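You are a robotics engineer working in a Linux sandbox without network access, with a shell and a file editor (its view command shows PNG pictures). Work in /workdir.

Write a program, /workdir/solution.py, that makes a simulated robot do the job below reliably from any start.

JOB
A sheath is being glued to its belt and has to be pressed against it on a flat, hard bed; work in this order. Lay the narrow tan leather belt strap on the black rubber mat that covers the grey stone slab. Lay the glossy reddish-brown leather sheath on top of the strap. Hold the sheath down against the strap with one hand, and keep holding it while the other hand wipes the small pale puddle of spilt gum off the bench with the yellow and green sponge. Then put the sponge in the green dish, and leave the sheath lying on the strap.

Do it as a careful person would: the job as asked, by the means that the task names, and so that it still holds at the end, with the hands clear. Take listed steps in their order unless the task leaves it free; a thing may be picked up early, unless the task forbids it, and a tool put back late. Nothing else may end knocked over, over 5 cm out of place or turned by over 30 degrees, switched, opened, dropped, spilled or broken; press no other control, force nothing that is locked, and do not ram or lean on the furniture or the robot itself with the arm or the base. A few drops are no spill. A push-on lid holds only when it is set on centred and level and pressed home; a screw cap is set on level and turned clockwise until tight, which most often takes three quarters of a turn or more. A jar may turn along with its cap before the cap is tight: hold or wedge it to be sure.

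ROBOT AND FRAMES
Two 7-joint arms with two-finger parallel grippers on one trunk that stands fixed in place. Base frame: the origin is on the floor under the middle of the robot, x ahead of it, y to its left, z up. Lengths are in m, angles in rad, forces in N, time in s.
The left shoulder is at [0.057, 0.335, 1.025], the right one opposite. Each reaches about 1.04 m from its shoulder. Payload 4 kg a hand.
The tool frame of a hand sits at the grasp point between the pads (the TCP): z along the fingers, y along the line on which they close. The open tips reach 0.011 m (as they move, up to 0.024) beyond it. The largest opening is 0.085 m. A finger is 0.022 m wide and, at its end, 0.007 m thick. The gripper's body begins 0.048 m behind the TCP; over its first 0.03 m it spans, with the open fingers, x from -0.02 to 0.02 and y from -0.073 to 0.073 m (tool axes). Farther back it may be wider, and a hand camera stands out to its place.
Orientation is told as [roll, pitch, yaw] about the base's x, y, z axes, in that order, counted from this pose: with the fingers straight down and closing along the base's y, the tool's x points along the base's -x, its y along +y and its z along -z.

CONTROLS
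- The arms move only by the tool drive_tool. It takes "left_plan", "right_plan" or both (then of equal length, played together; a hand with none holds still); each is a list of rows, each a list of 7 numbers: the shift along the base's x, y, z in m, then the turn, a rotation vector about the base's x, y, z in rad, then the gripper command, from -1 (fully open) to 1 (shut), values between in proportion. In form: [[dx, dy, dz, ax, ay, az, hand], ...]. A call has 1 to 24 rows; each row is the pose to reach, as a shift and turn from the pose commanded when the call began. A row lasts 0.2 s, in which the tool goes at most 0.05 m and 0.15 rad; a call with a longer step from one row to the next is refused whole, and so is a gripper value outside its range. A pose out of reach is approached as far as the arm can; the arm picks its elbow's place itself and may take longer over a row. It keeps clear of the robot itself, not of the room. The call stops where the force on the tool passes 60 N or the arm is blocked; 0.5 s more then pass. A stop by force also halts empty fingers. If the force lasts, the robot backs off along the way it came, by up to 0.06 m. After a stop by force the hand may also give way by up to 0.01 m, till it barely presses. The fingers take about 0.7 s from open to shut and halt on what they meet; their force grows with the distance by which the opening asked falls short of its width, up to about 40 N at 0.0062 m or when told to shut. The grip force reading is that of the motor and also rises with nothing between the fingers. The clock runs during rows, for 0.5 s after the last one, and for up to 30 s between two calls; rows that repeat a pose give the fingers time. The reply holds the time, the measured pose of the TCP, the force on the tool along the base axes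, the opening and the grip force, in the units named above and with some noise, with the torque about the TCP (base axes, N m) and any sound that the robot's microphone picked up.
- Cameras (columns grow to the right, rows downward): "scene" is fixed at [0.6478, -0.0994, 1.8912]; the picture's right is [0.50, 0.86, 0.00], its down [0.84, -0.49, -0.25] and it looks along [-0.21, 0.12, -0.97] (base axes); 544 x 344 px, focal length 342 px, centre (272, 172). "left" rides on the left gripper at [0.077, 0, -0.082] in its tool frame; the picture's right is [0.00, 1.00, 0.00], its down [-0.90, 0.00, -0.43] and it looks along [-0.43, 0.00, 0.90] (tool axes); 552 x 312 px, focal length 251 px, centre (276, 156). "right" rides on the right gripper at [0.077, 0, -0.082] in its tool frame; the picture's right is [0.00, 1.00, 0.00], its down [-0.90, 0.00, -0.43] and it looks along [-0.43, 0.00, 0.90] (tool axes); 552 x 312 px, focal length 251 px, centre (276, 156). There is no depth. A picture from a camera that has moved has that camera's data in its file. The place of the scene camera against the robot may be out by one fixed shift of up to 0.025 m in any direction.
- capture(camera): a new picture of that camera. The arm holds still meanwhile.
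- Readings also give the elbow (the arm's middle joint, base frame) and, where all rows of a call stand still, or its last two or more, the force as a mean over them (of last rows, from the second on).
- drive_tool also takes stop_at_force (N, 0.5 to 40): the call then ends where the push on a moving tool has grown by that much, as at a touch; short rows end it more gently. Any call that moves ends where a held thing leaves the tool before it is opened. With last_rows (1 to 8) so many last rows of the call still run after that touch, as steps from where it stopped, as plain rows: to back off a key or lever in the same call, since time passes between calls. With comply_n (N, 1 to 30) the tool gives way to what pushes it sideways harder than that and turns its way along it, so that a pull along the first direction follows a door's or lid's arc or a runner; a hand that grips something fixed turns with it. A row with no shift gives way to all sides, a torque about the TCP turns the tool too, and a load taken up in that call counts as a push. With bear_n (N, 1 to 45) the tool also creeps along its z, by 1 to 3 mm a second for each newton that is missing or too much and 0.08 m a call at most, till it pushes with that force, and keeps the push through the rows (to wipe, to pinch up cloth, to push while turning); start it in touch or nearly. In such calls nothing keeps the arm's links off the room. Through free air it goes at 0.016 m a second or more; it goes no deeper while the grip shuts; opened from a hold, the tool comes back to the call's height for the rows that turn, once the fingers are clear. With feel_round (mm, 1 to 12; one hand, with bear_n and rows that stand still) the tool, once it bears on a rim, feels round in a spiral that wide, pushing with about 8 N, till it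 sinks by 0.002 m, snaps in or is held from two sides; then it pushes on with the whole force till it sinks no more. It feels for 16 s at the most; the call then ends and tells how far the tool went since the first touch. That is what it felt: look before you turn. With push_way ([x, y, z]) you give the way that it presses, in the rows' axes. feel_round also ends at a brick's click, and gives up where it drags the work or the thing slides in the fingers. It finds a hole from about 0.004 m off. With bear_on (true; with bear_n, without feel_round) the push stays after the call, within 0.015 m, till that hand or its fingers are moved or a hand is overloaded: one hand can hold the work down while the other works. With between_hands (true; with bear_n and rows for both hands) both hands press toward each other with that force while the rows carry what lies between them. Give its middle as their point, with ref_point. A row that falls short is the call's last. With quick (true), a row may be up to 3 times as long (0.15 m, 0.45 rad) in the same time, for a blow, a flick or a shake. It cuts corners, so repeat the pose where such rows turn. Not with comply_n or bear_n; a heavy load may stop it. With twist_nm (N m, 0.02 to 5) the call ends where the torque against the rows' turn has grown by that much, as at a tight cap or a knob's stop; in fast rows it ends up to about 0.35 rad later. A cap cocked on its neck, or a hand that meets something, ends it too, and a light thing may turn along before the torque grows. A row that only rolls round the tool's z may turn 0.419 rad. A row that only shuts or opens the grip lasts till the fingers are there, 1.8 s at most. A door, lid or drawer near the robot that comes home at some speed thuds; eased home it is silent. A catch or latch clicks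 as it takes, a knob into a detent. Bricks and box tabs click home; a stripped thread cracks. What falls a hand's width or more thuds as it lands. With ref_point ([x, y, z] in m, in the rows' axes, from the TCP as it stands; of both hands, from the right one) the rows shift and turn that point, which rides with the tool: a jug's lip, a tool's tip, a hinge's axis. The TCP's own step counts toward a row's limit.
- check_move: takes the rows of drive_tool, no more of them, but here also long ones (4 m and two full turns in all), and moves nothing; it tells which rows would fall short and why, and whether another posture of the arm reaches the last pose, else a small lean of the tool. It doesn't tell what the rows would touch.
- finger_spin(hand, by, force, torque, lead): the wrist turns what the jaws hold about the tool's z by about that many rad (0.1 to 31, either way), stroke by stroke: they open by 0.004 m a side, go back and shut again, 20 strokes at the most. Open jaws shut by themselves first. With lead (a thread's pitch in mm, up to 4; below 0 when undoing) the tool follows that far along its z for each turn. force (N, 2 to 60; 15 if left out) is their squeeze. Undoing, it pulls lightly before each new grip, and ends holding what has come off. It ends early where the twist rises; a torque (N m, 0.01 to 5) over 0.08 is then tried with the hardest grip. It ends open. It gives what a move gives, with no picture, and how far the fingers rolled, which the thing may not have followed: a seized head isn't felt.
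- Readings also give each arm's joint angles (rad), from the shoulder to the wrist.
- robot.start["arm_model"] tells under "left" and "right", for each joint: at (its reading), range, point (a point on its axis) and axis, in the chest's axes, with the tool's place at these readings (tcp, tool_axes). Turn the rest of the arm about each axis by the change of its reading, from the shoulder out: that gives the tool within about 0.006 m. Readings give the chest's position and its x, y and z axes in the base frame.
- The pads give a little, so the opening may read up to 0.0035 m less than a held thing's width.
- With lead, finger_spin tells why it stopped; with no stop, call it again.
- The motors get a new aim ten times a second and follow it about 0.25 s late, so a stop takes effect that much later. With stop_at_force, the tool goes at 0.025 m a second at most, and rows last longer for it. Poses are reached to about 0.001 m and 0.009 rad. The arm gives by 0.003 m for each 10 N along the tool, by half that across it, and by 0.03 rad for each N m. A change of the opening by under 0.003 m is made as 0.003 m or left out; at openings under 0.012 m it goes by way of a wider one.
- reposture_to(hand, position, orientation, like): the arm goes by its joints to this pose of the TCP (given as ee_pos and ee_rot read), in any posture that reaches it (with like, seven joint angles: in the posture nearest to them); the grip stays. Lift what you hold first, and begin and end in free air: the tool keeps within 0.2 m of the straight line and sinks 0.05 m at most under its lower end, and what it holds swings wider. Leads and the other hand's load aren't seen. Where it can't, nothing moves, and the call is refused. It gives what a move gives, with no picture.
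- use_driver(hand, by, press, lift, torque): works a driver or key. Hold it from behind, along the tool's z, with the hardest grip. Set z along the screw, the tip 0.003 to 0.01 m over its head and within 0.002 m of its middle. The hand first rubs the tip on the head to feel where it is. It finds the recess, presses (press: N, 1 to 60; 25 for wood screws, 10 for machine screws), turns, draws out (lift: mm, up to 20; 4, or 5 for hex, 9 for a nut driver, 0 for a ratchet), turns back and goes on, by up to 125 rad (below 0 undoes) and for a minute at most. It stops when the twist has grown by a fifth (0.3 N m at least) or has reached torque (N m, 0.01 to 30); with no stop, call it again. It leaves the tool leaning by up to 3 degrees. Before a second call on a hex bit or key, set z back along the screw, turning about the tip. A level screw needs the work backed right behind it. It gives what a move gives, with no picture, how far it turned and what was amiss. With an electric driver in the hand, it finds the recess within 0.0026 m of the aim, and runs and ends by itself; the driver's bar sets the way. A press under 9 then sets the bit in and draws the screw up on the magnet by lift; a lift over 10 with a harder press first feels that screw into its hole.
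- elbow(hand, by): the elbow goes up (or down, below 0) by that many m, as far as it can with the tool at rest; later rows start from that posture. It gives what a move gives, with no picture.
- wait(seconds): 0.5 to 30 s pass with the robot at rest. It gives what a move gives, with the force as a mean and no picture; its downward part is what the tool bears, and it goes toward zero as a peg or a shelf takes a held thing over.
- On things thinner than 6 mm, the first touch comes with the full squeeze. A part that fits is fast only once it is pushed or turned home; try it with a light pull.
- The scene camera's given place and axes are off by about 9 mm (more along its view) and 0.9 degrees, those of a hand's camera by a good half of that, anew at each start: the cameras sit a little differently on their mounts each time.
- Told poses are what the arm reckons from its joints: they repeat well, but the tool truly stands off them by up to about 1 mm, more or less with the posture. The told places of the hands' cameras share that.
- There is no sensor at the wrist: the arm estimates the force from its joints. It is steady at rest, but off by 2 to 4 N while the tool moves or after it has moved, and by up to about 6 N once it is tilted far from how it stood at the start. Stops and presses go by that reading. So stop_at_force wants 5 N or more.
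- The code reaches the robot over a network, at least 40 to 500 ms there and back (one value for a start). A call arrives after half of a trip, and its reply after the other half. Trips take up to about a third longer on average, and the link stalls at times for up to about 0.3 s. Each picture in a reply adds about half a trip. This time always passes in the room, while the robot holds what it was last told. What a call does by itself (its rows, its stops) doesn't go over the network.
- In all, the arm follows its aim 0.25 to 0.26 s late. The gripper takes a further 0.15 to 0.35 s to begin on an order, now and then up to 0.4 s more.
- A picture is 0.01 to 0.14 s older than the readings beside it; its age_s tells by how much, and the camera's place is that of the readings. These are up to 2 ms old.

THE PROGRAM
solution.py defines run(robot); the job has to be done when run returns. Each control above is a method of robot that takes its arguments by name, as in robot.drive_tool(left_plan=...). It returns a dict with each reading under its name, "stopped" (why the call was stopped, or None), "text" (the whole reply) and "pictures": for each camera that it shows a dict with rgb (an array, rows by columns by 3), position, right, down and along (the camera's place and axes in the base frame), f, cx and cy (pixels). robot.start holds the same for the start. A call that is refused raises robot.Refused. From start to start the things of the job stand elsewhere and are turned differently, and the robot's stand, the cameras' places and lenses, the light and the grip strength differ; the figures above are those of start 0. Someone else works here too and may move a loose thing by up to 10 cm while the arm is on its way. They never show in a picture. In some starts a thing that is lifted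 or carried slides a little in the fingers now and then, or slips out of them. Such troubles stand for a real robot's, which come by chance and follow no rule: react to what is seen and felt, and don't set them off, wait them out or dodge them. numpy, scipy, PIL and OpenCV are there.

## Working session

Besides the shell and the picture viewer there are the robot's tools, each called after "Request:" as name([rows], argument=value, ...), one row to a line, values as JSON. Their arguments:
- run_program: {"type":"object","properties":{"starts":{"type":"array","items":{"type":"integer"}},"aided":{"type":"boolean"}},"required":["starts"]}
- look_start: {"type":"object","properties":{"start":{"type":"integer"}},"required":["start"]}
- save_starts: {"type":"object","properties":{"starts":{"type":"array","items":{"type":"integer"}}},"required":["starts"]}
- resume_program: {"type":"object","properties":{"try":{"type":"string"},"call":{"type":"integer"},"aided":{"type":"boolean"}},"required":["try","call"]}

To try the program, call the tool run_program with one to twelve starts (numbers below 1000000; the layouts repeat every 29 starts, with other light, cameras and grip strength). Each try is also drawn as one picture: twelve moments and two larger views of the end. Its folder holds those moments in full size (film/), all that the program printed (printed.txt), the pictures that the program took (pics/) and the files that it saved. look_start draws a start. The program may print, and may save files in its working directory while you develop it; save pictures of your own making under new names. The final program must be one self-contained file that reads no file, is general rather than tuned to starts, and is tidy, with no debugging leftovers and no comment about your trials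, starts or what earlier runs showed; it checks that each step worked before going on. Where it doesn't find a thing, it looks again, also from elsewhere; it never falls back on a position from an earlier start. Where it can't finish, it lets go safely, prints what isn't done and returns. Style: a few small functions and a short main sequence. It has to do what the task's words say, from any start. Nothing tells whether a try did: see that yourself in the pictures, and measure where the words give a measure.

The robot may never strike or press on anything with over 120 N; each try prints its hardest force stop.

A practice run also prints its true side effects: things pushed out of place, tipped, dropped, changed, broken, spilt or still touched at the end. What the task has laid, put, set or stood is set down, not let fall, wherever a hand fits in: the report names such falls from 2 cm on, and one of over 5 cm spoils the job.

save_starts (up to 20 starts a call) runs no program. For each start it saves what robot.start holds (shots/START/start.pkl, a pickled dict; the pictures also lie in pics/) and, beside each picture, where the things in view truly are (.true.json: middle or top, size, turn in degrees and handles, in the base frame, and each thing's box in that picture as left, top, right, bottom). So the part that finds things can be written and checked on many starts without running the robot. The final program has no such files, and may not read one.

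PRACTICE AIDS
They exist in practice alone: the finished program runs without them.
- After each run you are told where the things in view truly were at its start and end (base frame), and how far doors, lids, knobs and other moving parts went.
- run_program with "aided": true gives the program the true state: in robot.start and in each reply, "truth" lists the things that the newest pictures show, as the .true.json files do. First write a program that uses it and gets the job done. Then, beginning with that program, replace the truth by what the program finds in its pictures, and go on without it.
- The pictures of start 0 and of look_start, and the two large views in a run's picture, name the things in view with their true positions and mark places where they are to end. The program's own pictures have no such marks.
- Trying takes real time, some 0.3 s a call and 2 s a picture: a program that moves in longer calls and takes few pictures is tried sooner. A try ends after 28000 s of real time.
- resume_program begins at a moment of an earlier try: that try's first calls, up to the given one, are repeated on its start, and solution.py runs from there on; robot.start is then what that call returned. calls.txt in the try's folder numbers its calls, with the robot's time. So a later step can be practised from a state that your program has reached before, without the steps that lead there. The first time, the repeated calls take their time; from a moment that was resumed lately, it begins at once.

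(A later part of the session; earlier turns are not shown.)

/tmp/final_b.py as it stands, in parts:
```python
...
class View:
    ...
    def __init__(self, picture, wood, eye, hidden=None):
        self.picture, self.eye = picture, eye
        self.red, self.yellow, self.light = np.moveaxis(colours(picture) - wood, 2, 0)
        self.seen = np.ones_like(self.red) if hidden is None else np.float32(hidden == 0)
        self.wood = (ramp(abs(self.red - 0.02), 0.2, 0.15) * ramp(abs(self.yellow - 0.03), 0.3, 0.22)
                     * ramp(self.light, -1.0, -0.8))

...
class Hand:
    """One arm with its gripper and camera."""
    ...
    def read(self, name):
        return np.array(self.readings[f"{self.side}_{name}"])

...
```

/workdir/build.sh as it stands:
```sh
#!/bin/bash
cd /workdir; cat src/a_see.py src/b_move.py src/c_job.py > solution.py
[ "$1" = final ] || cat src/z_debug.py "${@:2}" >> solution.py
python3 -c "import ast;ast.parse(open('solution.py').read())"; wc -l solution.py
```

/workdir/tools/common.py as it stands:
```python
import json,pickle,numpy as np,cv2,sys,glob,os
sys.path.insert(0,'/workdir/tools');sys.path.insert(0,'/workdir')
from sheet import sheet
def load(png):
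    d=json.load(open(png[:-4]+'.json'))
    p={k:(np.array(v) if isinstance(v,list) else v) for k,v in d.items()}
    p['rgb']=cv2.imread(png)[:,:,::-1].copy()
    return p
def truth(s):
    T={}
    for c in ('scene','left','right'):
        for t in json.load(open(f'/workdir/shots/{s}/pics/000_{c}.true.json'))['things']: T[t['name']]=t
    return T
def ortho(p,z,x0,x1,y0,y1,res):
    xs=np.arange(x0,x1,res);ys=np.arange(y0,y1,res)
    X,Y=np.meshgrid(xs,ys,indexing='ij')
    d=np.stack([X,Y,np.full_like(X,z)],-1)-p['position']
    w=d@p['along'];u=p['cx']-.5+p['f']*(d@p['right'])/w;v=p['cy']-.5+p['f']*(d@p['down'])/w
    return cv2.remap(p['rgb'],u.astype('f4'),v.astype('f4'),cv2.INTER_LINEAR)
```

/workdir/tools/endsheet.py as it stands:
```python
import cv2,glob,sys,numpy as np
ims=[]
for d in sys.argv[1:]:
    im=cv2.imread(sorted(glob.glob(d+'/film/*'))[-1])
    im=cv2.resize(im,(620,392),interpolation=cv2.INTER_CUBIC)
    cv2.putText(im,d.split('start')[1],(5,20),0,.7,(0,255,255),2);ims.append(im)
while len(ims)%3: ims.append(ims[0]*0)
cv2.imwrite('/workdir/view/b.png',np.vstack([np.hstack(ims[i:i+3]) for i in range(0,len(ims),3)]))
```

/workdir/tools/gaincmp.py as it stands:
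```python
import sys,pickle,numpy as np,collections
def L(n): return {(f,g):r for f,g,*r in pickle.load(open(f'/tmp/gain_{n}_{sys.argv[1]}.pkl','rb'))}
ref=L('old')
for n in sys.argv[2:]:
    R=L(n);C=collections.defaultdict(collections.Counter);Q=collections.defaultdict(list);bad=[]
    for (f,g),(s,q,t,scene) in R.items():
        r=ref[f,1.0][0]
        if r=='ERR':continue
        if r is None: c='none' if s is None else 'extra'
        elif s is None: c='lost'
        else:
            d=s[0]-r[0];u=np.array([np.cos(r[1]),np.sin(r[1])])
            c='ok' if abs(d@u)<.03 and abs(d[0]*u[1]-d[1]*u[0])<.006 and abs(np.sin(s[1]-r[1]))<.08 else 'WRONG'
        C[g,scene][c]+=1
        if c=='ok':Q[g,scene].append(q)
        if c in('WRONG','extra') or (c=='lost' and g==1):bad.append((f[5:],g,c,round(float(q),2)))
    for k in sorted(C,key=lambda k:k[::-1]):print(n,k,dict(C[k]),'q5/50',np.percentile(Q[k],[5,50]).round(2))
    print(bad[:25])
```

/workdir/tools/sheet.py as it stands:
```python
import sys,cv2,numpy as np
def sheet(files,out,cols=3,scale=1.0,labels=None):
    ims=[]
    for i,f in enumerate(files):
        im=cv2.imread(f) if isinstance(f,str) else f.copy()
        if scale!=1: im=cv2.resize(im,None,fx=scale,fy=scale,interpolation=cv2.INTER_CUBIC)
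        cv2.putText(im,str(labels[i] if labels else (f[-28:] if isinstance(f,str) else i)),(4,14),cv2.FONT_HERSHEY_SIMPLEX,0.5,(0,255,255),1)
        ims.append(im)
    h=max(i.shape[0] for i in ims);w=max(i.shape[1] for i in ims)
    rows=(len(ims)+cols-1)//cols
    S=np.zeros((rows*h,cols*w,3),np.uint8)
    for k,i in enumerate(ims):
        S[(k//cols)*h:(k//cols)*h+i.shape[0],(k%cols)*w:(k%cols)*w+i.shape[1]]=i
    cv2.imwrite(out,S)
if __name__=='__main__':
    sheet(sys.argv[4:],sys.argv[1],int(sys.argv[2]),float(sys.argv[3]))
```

View /workdir/view/a.png

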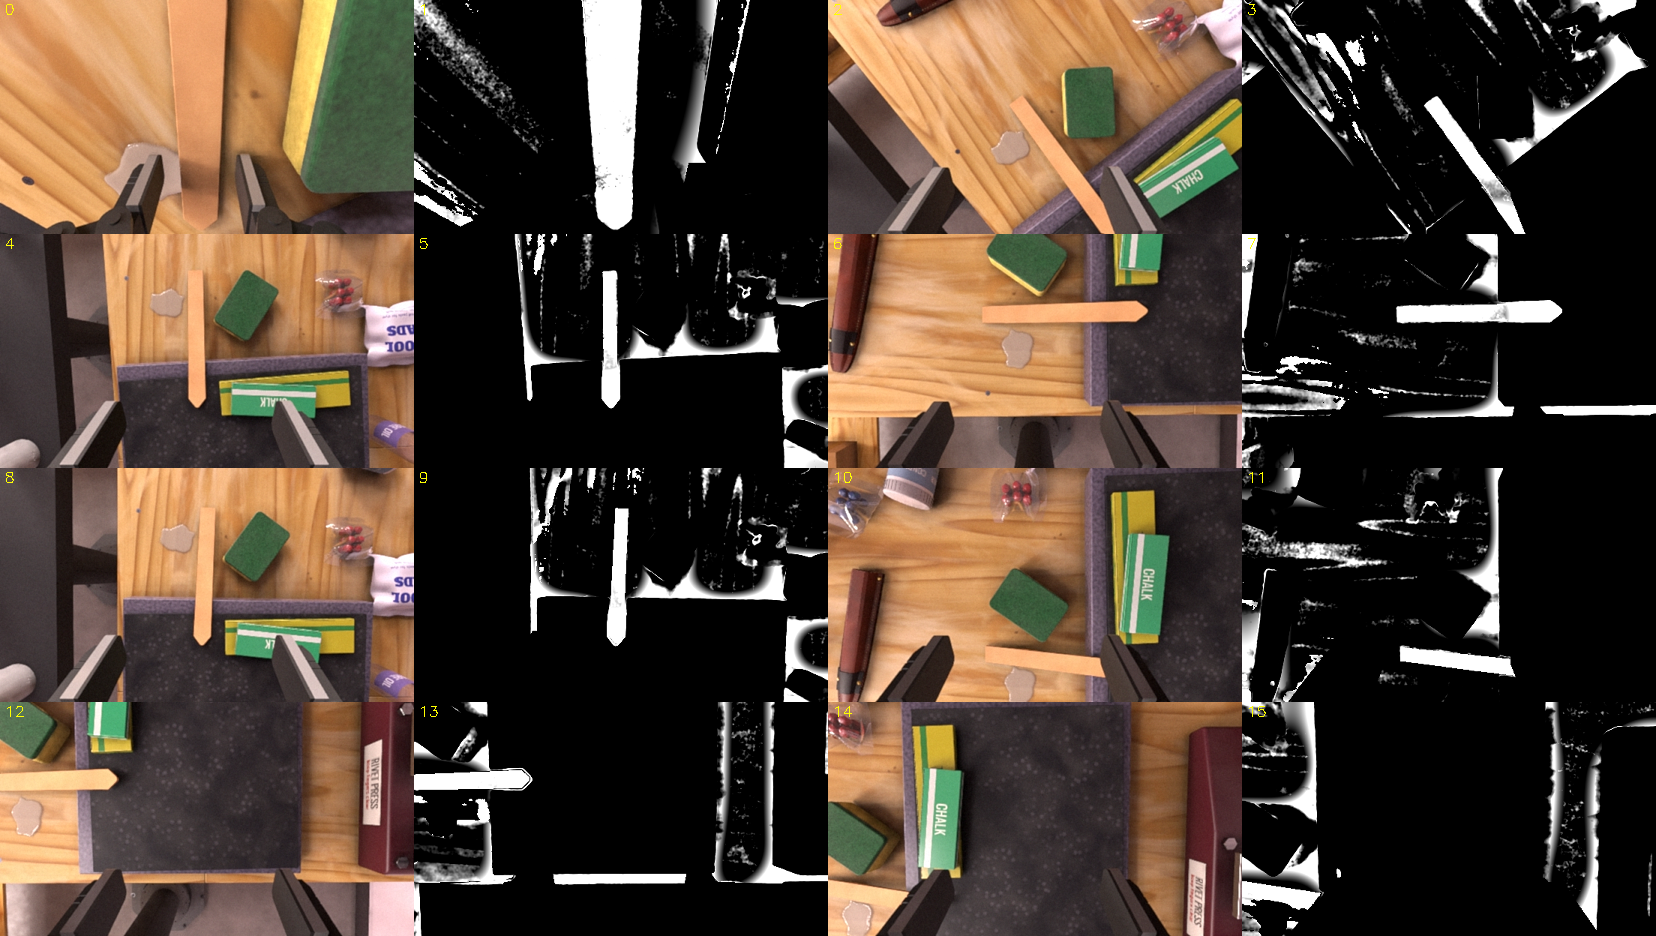

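```bash
cd /workdir && python3 - <<'E'
s=open('src/a_see.py').read()
a="        self.seen = np.ones_like(self.red)"
new='''        burnt = (cv2.blur(picture["rgb"][..., 0], (3, 3)) > 248) & (abs(self.yellow) < 0.22)
        self.red[burnt] = np.maximum(self.red[burnt], 0.05)  # overexposed tan is redder than it reads
'''
assert s.count(a)==1
open('src/a_see.py','w').write(s.replace(a,new+a))
E
./build.sh final; diff solution.py /tmp/final_b.py; cp src/a_see.py /tmp/new.py
cat > /tmp/rest.sh <<'E'
cd /workdir
for k in sheath sponge dish slab gum; do
 for v in old new; do python3 tools/gain.py /tmp/$v.py $k 4 1.0 1.2; done
 echo "=== $k"; python3 tools/gaincmp.py $k old new
done
E
bash /tmp/rest.sh
```

```text
781 solution.py
131,132d130
<         burnt = (cv2.blur(picture["rgb"][..., 0], (3, 3)) > 248) & (abs(self.yellow) < 0.22)
<         self.red[burnt] = np.maximum(self.red[burnt], 0.05)  # overexposed tan is redder than it reads
=== sheath
old (1.0, False) {'none': 5, 'ok': 151} q5/50 [0.78 0.9 ]
old (1.2, False) {'none': 5, 'ok': 151} q5/50 [0.76 0.89]
old (1.0, True) {'ok': 23} q5/50 [0.69 0.85]
old (1.2, True) {'ok': 23} q5/50 [0.7  0.86]
[]
new (1.0, False) {'none': 5, 'ok': 151} q5/50 [0.78 0.9 ]
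new (1.2, False) {'none': 5, 'ok': 151} q5/50 [0.76 0.89]
new (1.0, True) {'ok': 23} q5/50 [0.69 0.85]
new (1.2, True) {'ok': 23} q5/50 [0.7  0.86]
[]
=== sponge
old (1.0, False) {'ok': 87, 'none': 4} q5/50 [0.56 0.98]
old (1.2, False) {'ok': 87, 'none': 4} q5/50 [0.6  0.99]
old (1.0, True) {'ok': 18} q5/50 [0.92 0.98]
old (1.2, True) {'ok': 18} q5/50 [0.93 0.98]
[]
new (1.0, False) {'ok': 87, 'none': 4} q5/50 [0.56 0.98]
new (1.2, False) {'ok': 87, 'none': 4} q5/50 [0.6  0.99]
new (1.0, True) {'ok': 18} q5/50 [0.92 0.98]
new (1.2, True) {'ok': 18} q5/50 [0.93 0.98]
[]
=== dish
old (1.0, False) {'ok': 46} q5/50 [0.94 0.97]
old (1.2, False) {'ok': 46} q5/50 [0.92 0.96]
old (1.0, True) {'ok': 20} q5/50 [0.96 0.99]
old (1.2, True) {'ok': 20} q5/50 [0.91 0.99]
[]
new (1.0, False) {'ok': 46} q5/50 [0.94 0.97]
new (1.2, False) {'ok': 46} q5/50 [0.93 0.96]
new (1.0, True) {'ok': 20} q5/50 [0.96 0.99]
new (1.2, True) {'ok': 20} q5/50 [0.96 0.99]
[]
=== slab
old (1.0, True) {'ok': 34} q5/50 [0.81 0.96]
old (1.2, True) {'ok': 34} q5/50 [0.8  0.96]
[]
new (1.0, True) {'ok': 34} q5/50 [0.81 0.96]
new (1.2, True) {'ok': 34} q5/50 [0.8  0.96]
[]
=== gum
old (1.0, True) {'ok': 33} q5/50 [0.65 0.75]
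old (1.2, True) {'ok': 33} q5/50 [0.65 0.75]
[]
new (1.0, True) {'ok': 33} q5/50 [0.65 0.75]
new (1.2, True) {'ok': 33} q5/50 [0.65 0.75]
[]
```

```bash
cd /workdir && for k in slab gum; do for v in old new; do python3 tools/gain.py /tmp/$v.py $k 3 1.0 1.2; done; echo "=== $k"; python3 tools/gaincmp.py $k old new; done
```

```text
=== slab
old (1.0, False) {'ok': 23} q5/50 [0.86 0.95]
old (1.2, False) {'ok': 23} q5/50 [0.85 0.95]
old (1.0, True) {'ok': 23} q5/50 [0.91 0.96]
old (1.2, True) {'ok': 23} q5/50 [0.91 0.96]
[]
new (1.0, False) {'ok': 23} q5/50 [0.86 0.95]
new (1.2, False) {'ok': 23} q5/50 [0.85 0.95]
new (1.0, True) {'ok': 23} q5/50 [0.91 0.96]
new (1.2, True) {'ok': 23} q5/50 [0.91 0.96]
[]
=== gum
old (1.0, False) {'ok': 22} q5/50 [0.64 0.74]
old (1.2, False) {'ok': 22} q5/50 [0.64 0.74]
old (1.0, True) {'ok': 22} q5/50 [0.65 0.74]
old (1.2, True) {'ok': 22} q5/50 [0.68 0.74]
[]
new (1.0, False) {'ok': 22} q5/50 [0.64 0.74]
new (1.2, False) {'ok': 22} q5/50 [0.64 0.74]
new (1.0, True) {'ok': 22} q5/50 [0.65 0.74]
new (1.2, True) {'ok': 22} q5/50 [0.68 0.74]
[]
```

Request:
run_program(starts=[58019])

```text
start 58019: the program ran to its end; ended at 215 s after 123 calls; force stops 0; side effects: none; picture: runs/035_start58019/film.png
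truly, at the start (base frame, m): leather strap middle [0.559, 0.11, 0.912], turned 180.0 degrees; pounding mat middle [0.622, -0.235, 0.948], turned -179.0 degrees; russet sheath middle [0.582, 0.268, 0.919], turned -11.0 degrees; sponge middle [0.632, 0.008, 0.926]; green dish middle [0.559, 0.418, 0.922], turned 108.0 degrees; pack of chalk middle [0.665, -0.139, 0.963], turned 175.0 degrees; granite slab middle [0.625, -0.23, 0.927], turned 180.0 degrees; pack of tracing film middle [0.685, -0.132, 0.955], turned -178.0 degrees; glue bottle middle [0.711, 0.434, 0.929], turned -171.0 degrees
truly, at the end (base frame, m): pounding mat middle [0.623, -0.235, 0.948], turned -179.0 degrees; russet sheath middle [0.621, -0.248, 0.964], turned 0.0 degrees; sponge middle [0.56, 0.415, 0.936]; green dish middle [0.559, 0.418, 0.922], turned 108.0 degrees; granite slab middle [0.625, -0.23, 0.927], turned 180.0 degrees; press ram middle [0.59, -0.535, 1.123], slid to 0.0 (shut 0.0, open 0.023); pack of chalk middle [0.666, -0.139, 0.963], turned 175.0 degrees; pack of tracing film middle [0.686, -0.132, 0.955], turned -178.0 degrees; glue bottle middle [0.711, 0.434, 0.929], turned -171.0 degrees; leg cord middle [0.347, 0.804, 0.912]; yellow note middle [0.676, 0.651, 0.911], its own corners [[0.698, 0.706, 0.91], [0.617, 0.663, 0.911], [0.653, 0.596, 0.91], [0.734, 0.639, 0.91]], 100% lying open; long sheath middle [0.17, 0.785, 0.921], turned -169.0 degrees
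truly, parts that move: press ram slides from 0 (shut) to 23 (open) mm: 0 at the start, 0 to 0 on the way, 0 at the end; press lever turns from 0 (shut) to 26 (open) degrees: -0 at the start, -0 to -0 on the way, -0 at the end; lace box lid turns from 0 (shut) to 140 (open) degrees: -0 at the start, -0 to -0 on the way, -0 at the end
trying again: the sheath has been moved
```

```bash
cd /workdir && cat src/x_resume.py; cp solution.py /tmp/final_c.py; ./build.sh dev src/x_resume.py
```

```text
def run(robot):
    s=_Spy(robot);pics={}
    for c in ('left','right'): r=s.capture(camera=c);pics[c]=r['pictures'][c]
    s.start=dict(robot.start);s.start.update(r);s.start['pictures']=pics
    _run(s)
836 solution.py
```

```bash
cd /workdir && cat > /tmp/x_wood.py <<'E'

_hi=Hand.__init__
def _hinit(s,robot,side,readings):
    _hi(s,robot,side,readings)
    if side=='right': s.wood=np.array([0.32176304,0.42050838,5.0798078],np.float32)
Hand.__init__=_hinit
E
./build.sh dev src/x_resume.py /tmp/x_wood.py
```

```text
842 solution.py
```

Request:
resume_program(try="034_start58019", call=60)

```text
start 58019: the program ran to its end; ended at 312 s after 133 calls; force stops 0; side effects: none; picture: runs/036_start58019/film.png
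truly, at the start (base frame, m): leather strap middle [0.559, 0.11, 0.912], turned 180.0 degrees; pounding mat middle [0.622, -0.235, 0.948], turned -179.0 degrees; russet sheath middle [0.582, 0.268, 0.919], turned -11.0 degrees; sponge middle [0.632, 0.008, 0.926]; green dish middle [0.559, 0.418, 0.922], turned 108.0 degrees; pack of chalk middle [0.665, -0.139, 0.963], turned 175.0 degrees; granite slab middle [0.625, -0.23, 0.927], turned 180.0 degrees; pack of tracing film middle [0.685, -0.132, 0.955], turned -178.0 degrees; glue bottle middle [0.711, 0.434, 0.929], turned -171.0 degrees
truly, at the end (base frame, m): pounding mat middle [0.623, -0.235, 0.948], turned -179.0 degrees; russet sheath middle [0.6, -0.248, 0.964], turned -1.0 degrees; sponge middle [0.56, 0.415, 0.936]; green dish middle [0.559, 0.418, 0.922], turned 108.0 degrees; granite slab middle [0.625, -0.23, 0.927], turned 180.0 degrees; press ram middle [0.59, -0.535, 1.123], slid to 0.0 (shut 0.0, open 0.023); pack of chalk middle [0.666, -0.139, 0.963], turned 175.0 degrees; pack of tracing film middle [0.686, -0.132, 0.955], turned -178.0 degrees; glue bottle middle [0.711, 0.434, 0.929], turned -171.0 degrees; leg cord middle [0.347, 0.804, 0.912]; yellow note middle [0.676, 0.651, 0.911], its own corners [[0.698, 0.706, 0.91], [0.617, 0.663, 0.911], [0.653, 0.596, 0.91], [0.734, 0.639, 0.91]], 100% lying open; long sheath middle [0.17, 0.785, 0.921], turned -169.0 degrees
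truly, parts that move: press ram slides from 0 (shut) to 23 (open) mm: 0 at the start, 0 to 0 on the way, 0 at the end; press lever turns from 0 (shut) to 26 (open) degrees: -0 at the start, -0 to -0 on the way, -0 at the end; lace box lid turns from 0 (shut) to 140 (open) degrees: -0 at the start, -0 to -0 on the way, -0 at the end
trying again: the sheath has slipped from the fingers
```

```bash
cd /workdir && ./build.sh final && cmp solution.py /tmp/final_c.py && grep -n "FIND" runs/036_start58019/log.txt | head -12 | cut -c1-150
```

```text
781 solution.py
5:   FIND slab scene [ 0.636 -0.232] 0 0.910 q0.87/0.81 
8:   FIND slab hand [ 0.632 -0.228] 0 0.910 q0.89/0.83 
10:   FIND strap scene [ 0.57  -0.045] 87 0.951 q0.70/1.00 q0.83/1.00 
13:   FIND strap hand [ 0.553 -0.03 ] -92 0.910 q0.76/1.00 q0.76/1.00 
16:   FIND strap hand [ 0.554 -0.039] -92 0.910 q0.78/1.00 q0.65/0.91 
21:   FIND strap hand [ 0.554 -0.03 ] -92 0.910 q0.88/0.78 q0.59/0.46 
31:   FIND strap hand [ 0.608 -0.244] 1 0.951 q0.00/-0.00 q0.98/1.00 
33:   FIND sheath scene [0.595 0.258] -11 0.910 q0.78/0.89 q0.40/0.26 
36:   FIND sheath hand [0.588 0.263] -11 0.910 q0.90/0.85 q-1.00/0.19 
42:   FIND sheath hand [0.592 0.265] -12 0.910 q0.88/0.79 q-14.78/0.61 
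47:   FIND sheath hand [0.588 0.267] -12 0.910 q0.91/0.67 q-50.31/0.18 
58:   FIND sheath hand [0.608 0.129] 2 0.910 q0.86/0.53 q-0.00/0.00 
```

View /workdir/runs/036_start58019/film.png

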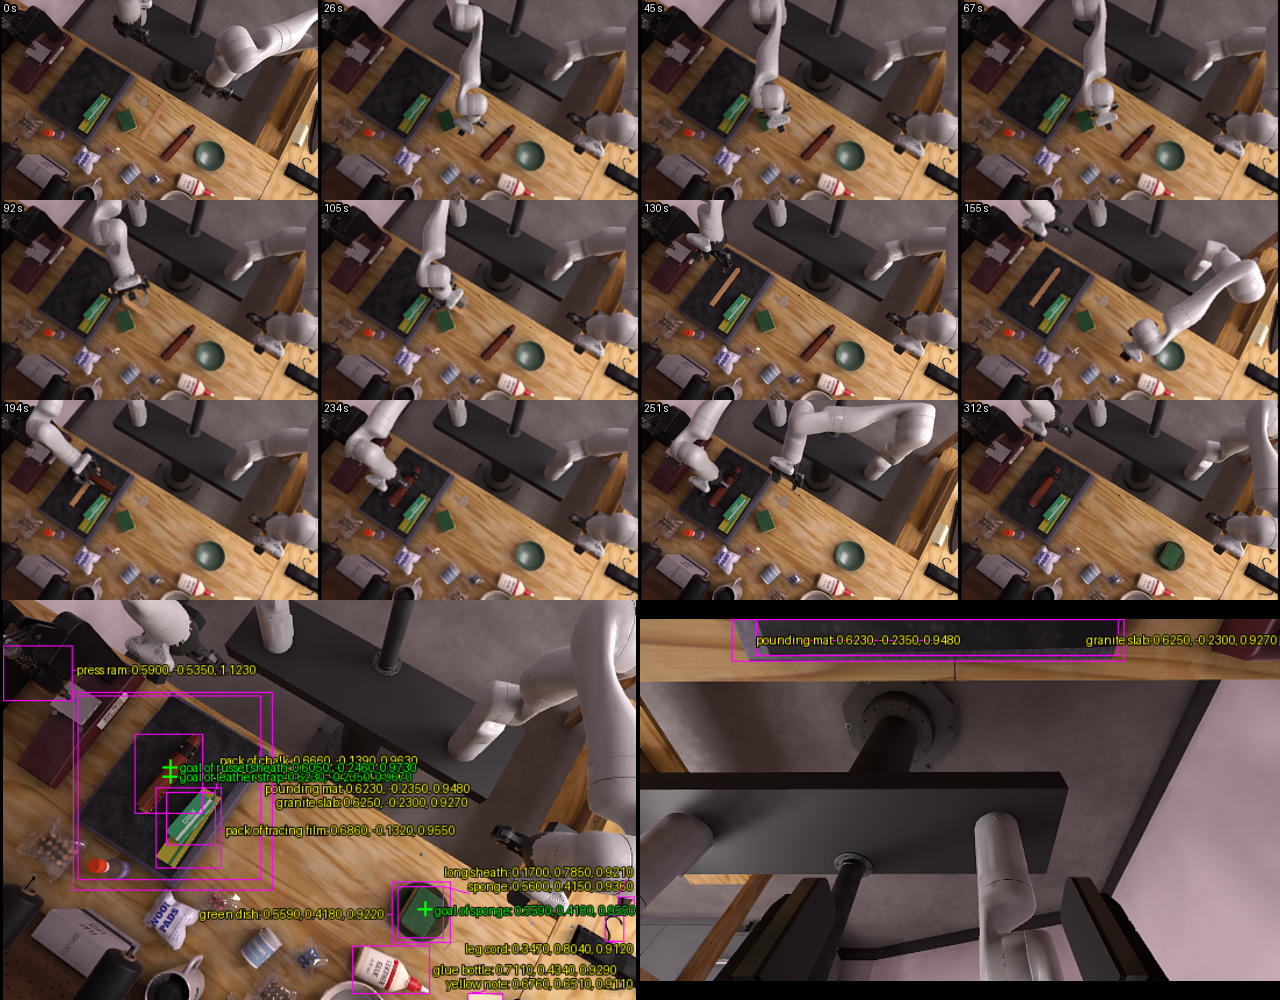

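```bash
cd /workdir && python3 - <<'E'
import sys;sys.path.insert(0,'tools')
from common import *
fs=sorted(glob.glob('runs/034_start58017/pics/*_right.png'))[1:13]
sheet(fs,'view/a.png',4,.8,[f[-13:] for f in fs])
E
python3 tools/endsheet.py runs/034_*; sed -n 10,45p runs/034_start58017/calls.txt | tr '\n' ';'
```

```text
10 20.1 s drive_tool;11 20.2 s capture;12 21.6 s drive_tool;13 25.6 s drive_tool;14 26.4 s drive_tool;15 26.6 s capture;16 28.7 s drive_tool;17 30.1 s drive_tool;18 34.0 s drive_tool;19 35.6 s drive_tool;20 36.9 s drive_tool;21 37.7 s drive_tool;22 41.3 s drive_tool;23 41.4 s capture;24 45.2 s drive_tool;25 45.3 s capture;26 47.5 s drive_tool;27 47.7 s capture;28 49.1 s drive_tool;29 51.7 s drive_tool;30 51.8 s capture;31 54.5 s drive_tool;32 54.6 s capture;33 56.9 s drive_tool;34 57.0 s capture;35 58.5 s drive_tool;36 62.7 s drive_tool;37 63.5 s drive_tool;38 63.6 s capture;39 65.8 s drive_tool;40 67.2 s drive_tool;41 70.5 s drive_tool;42 73.8 s drive_tool;43 76.3 s drive_tool;44 77.7 s drive_tool;45 78.9 s drive_tool;
```

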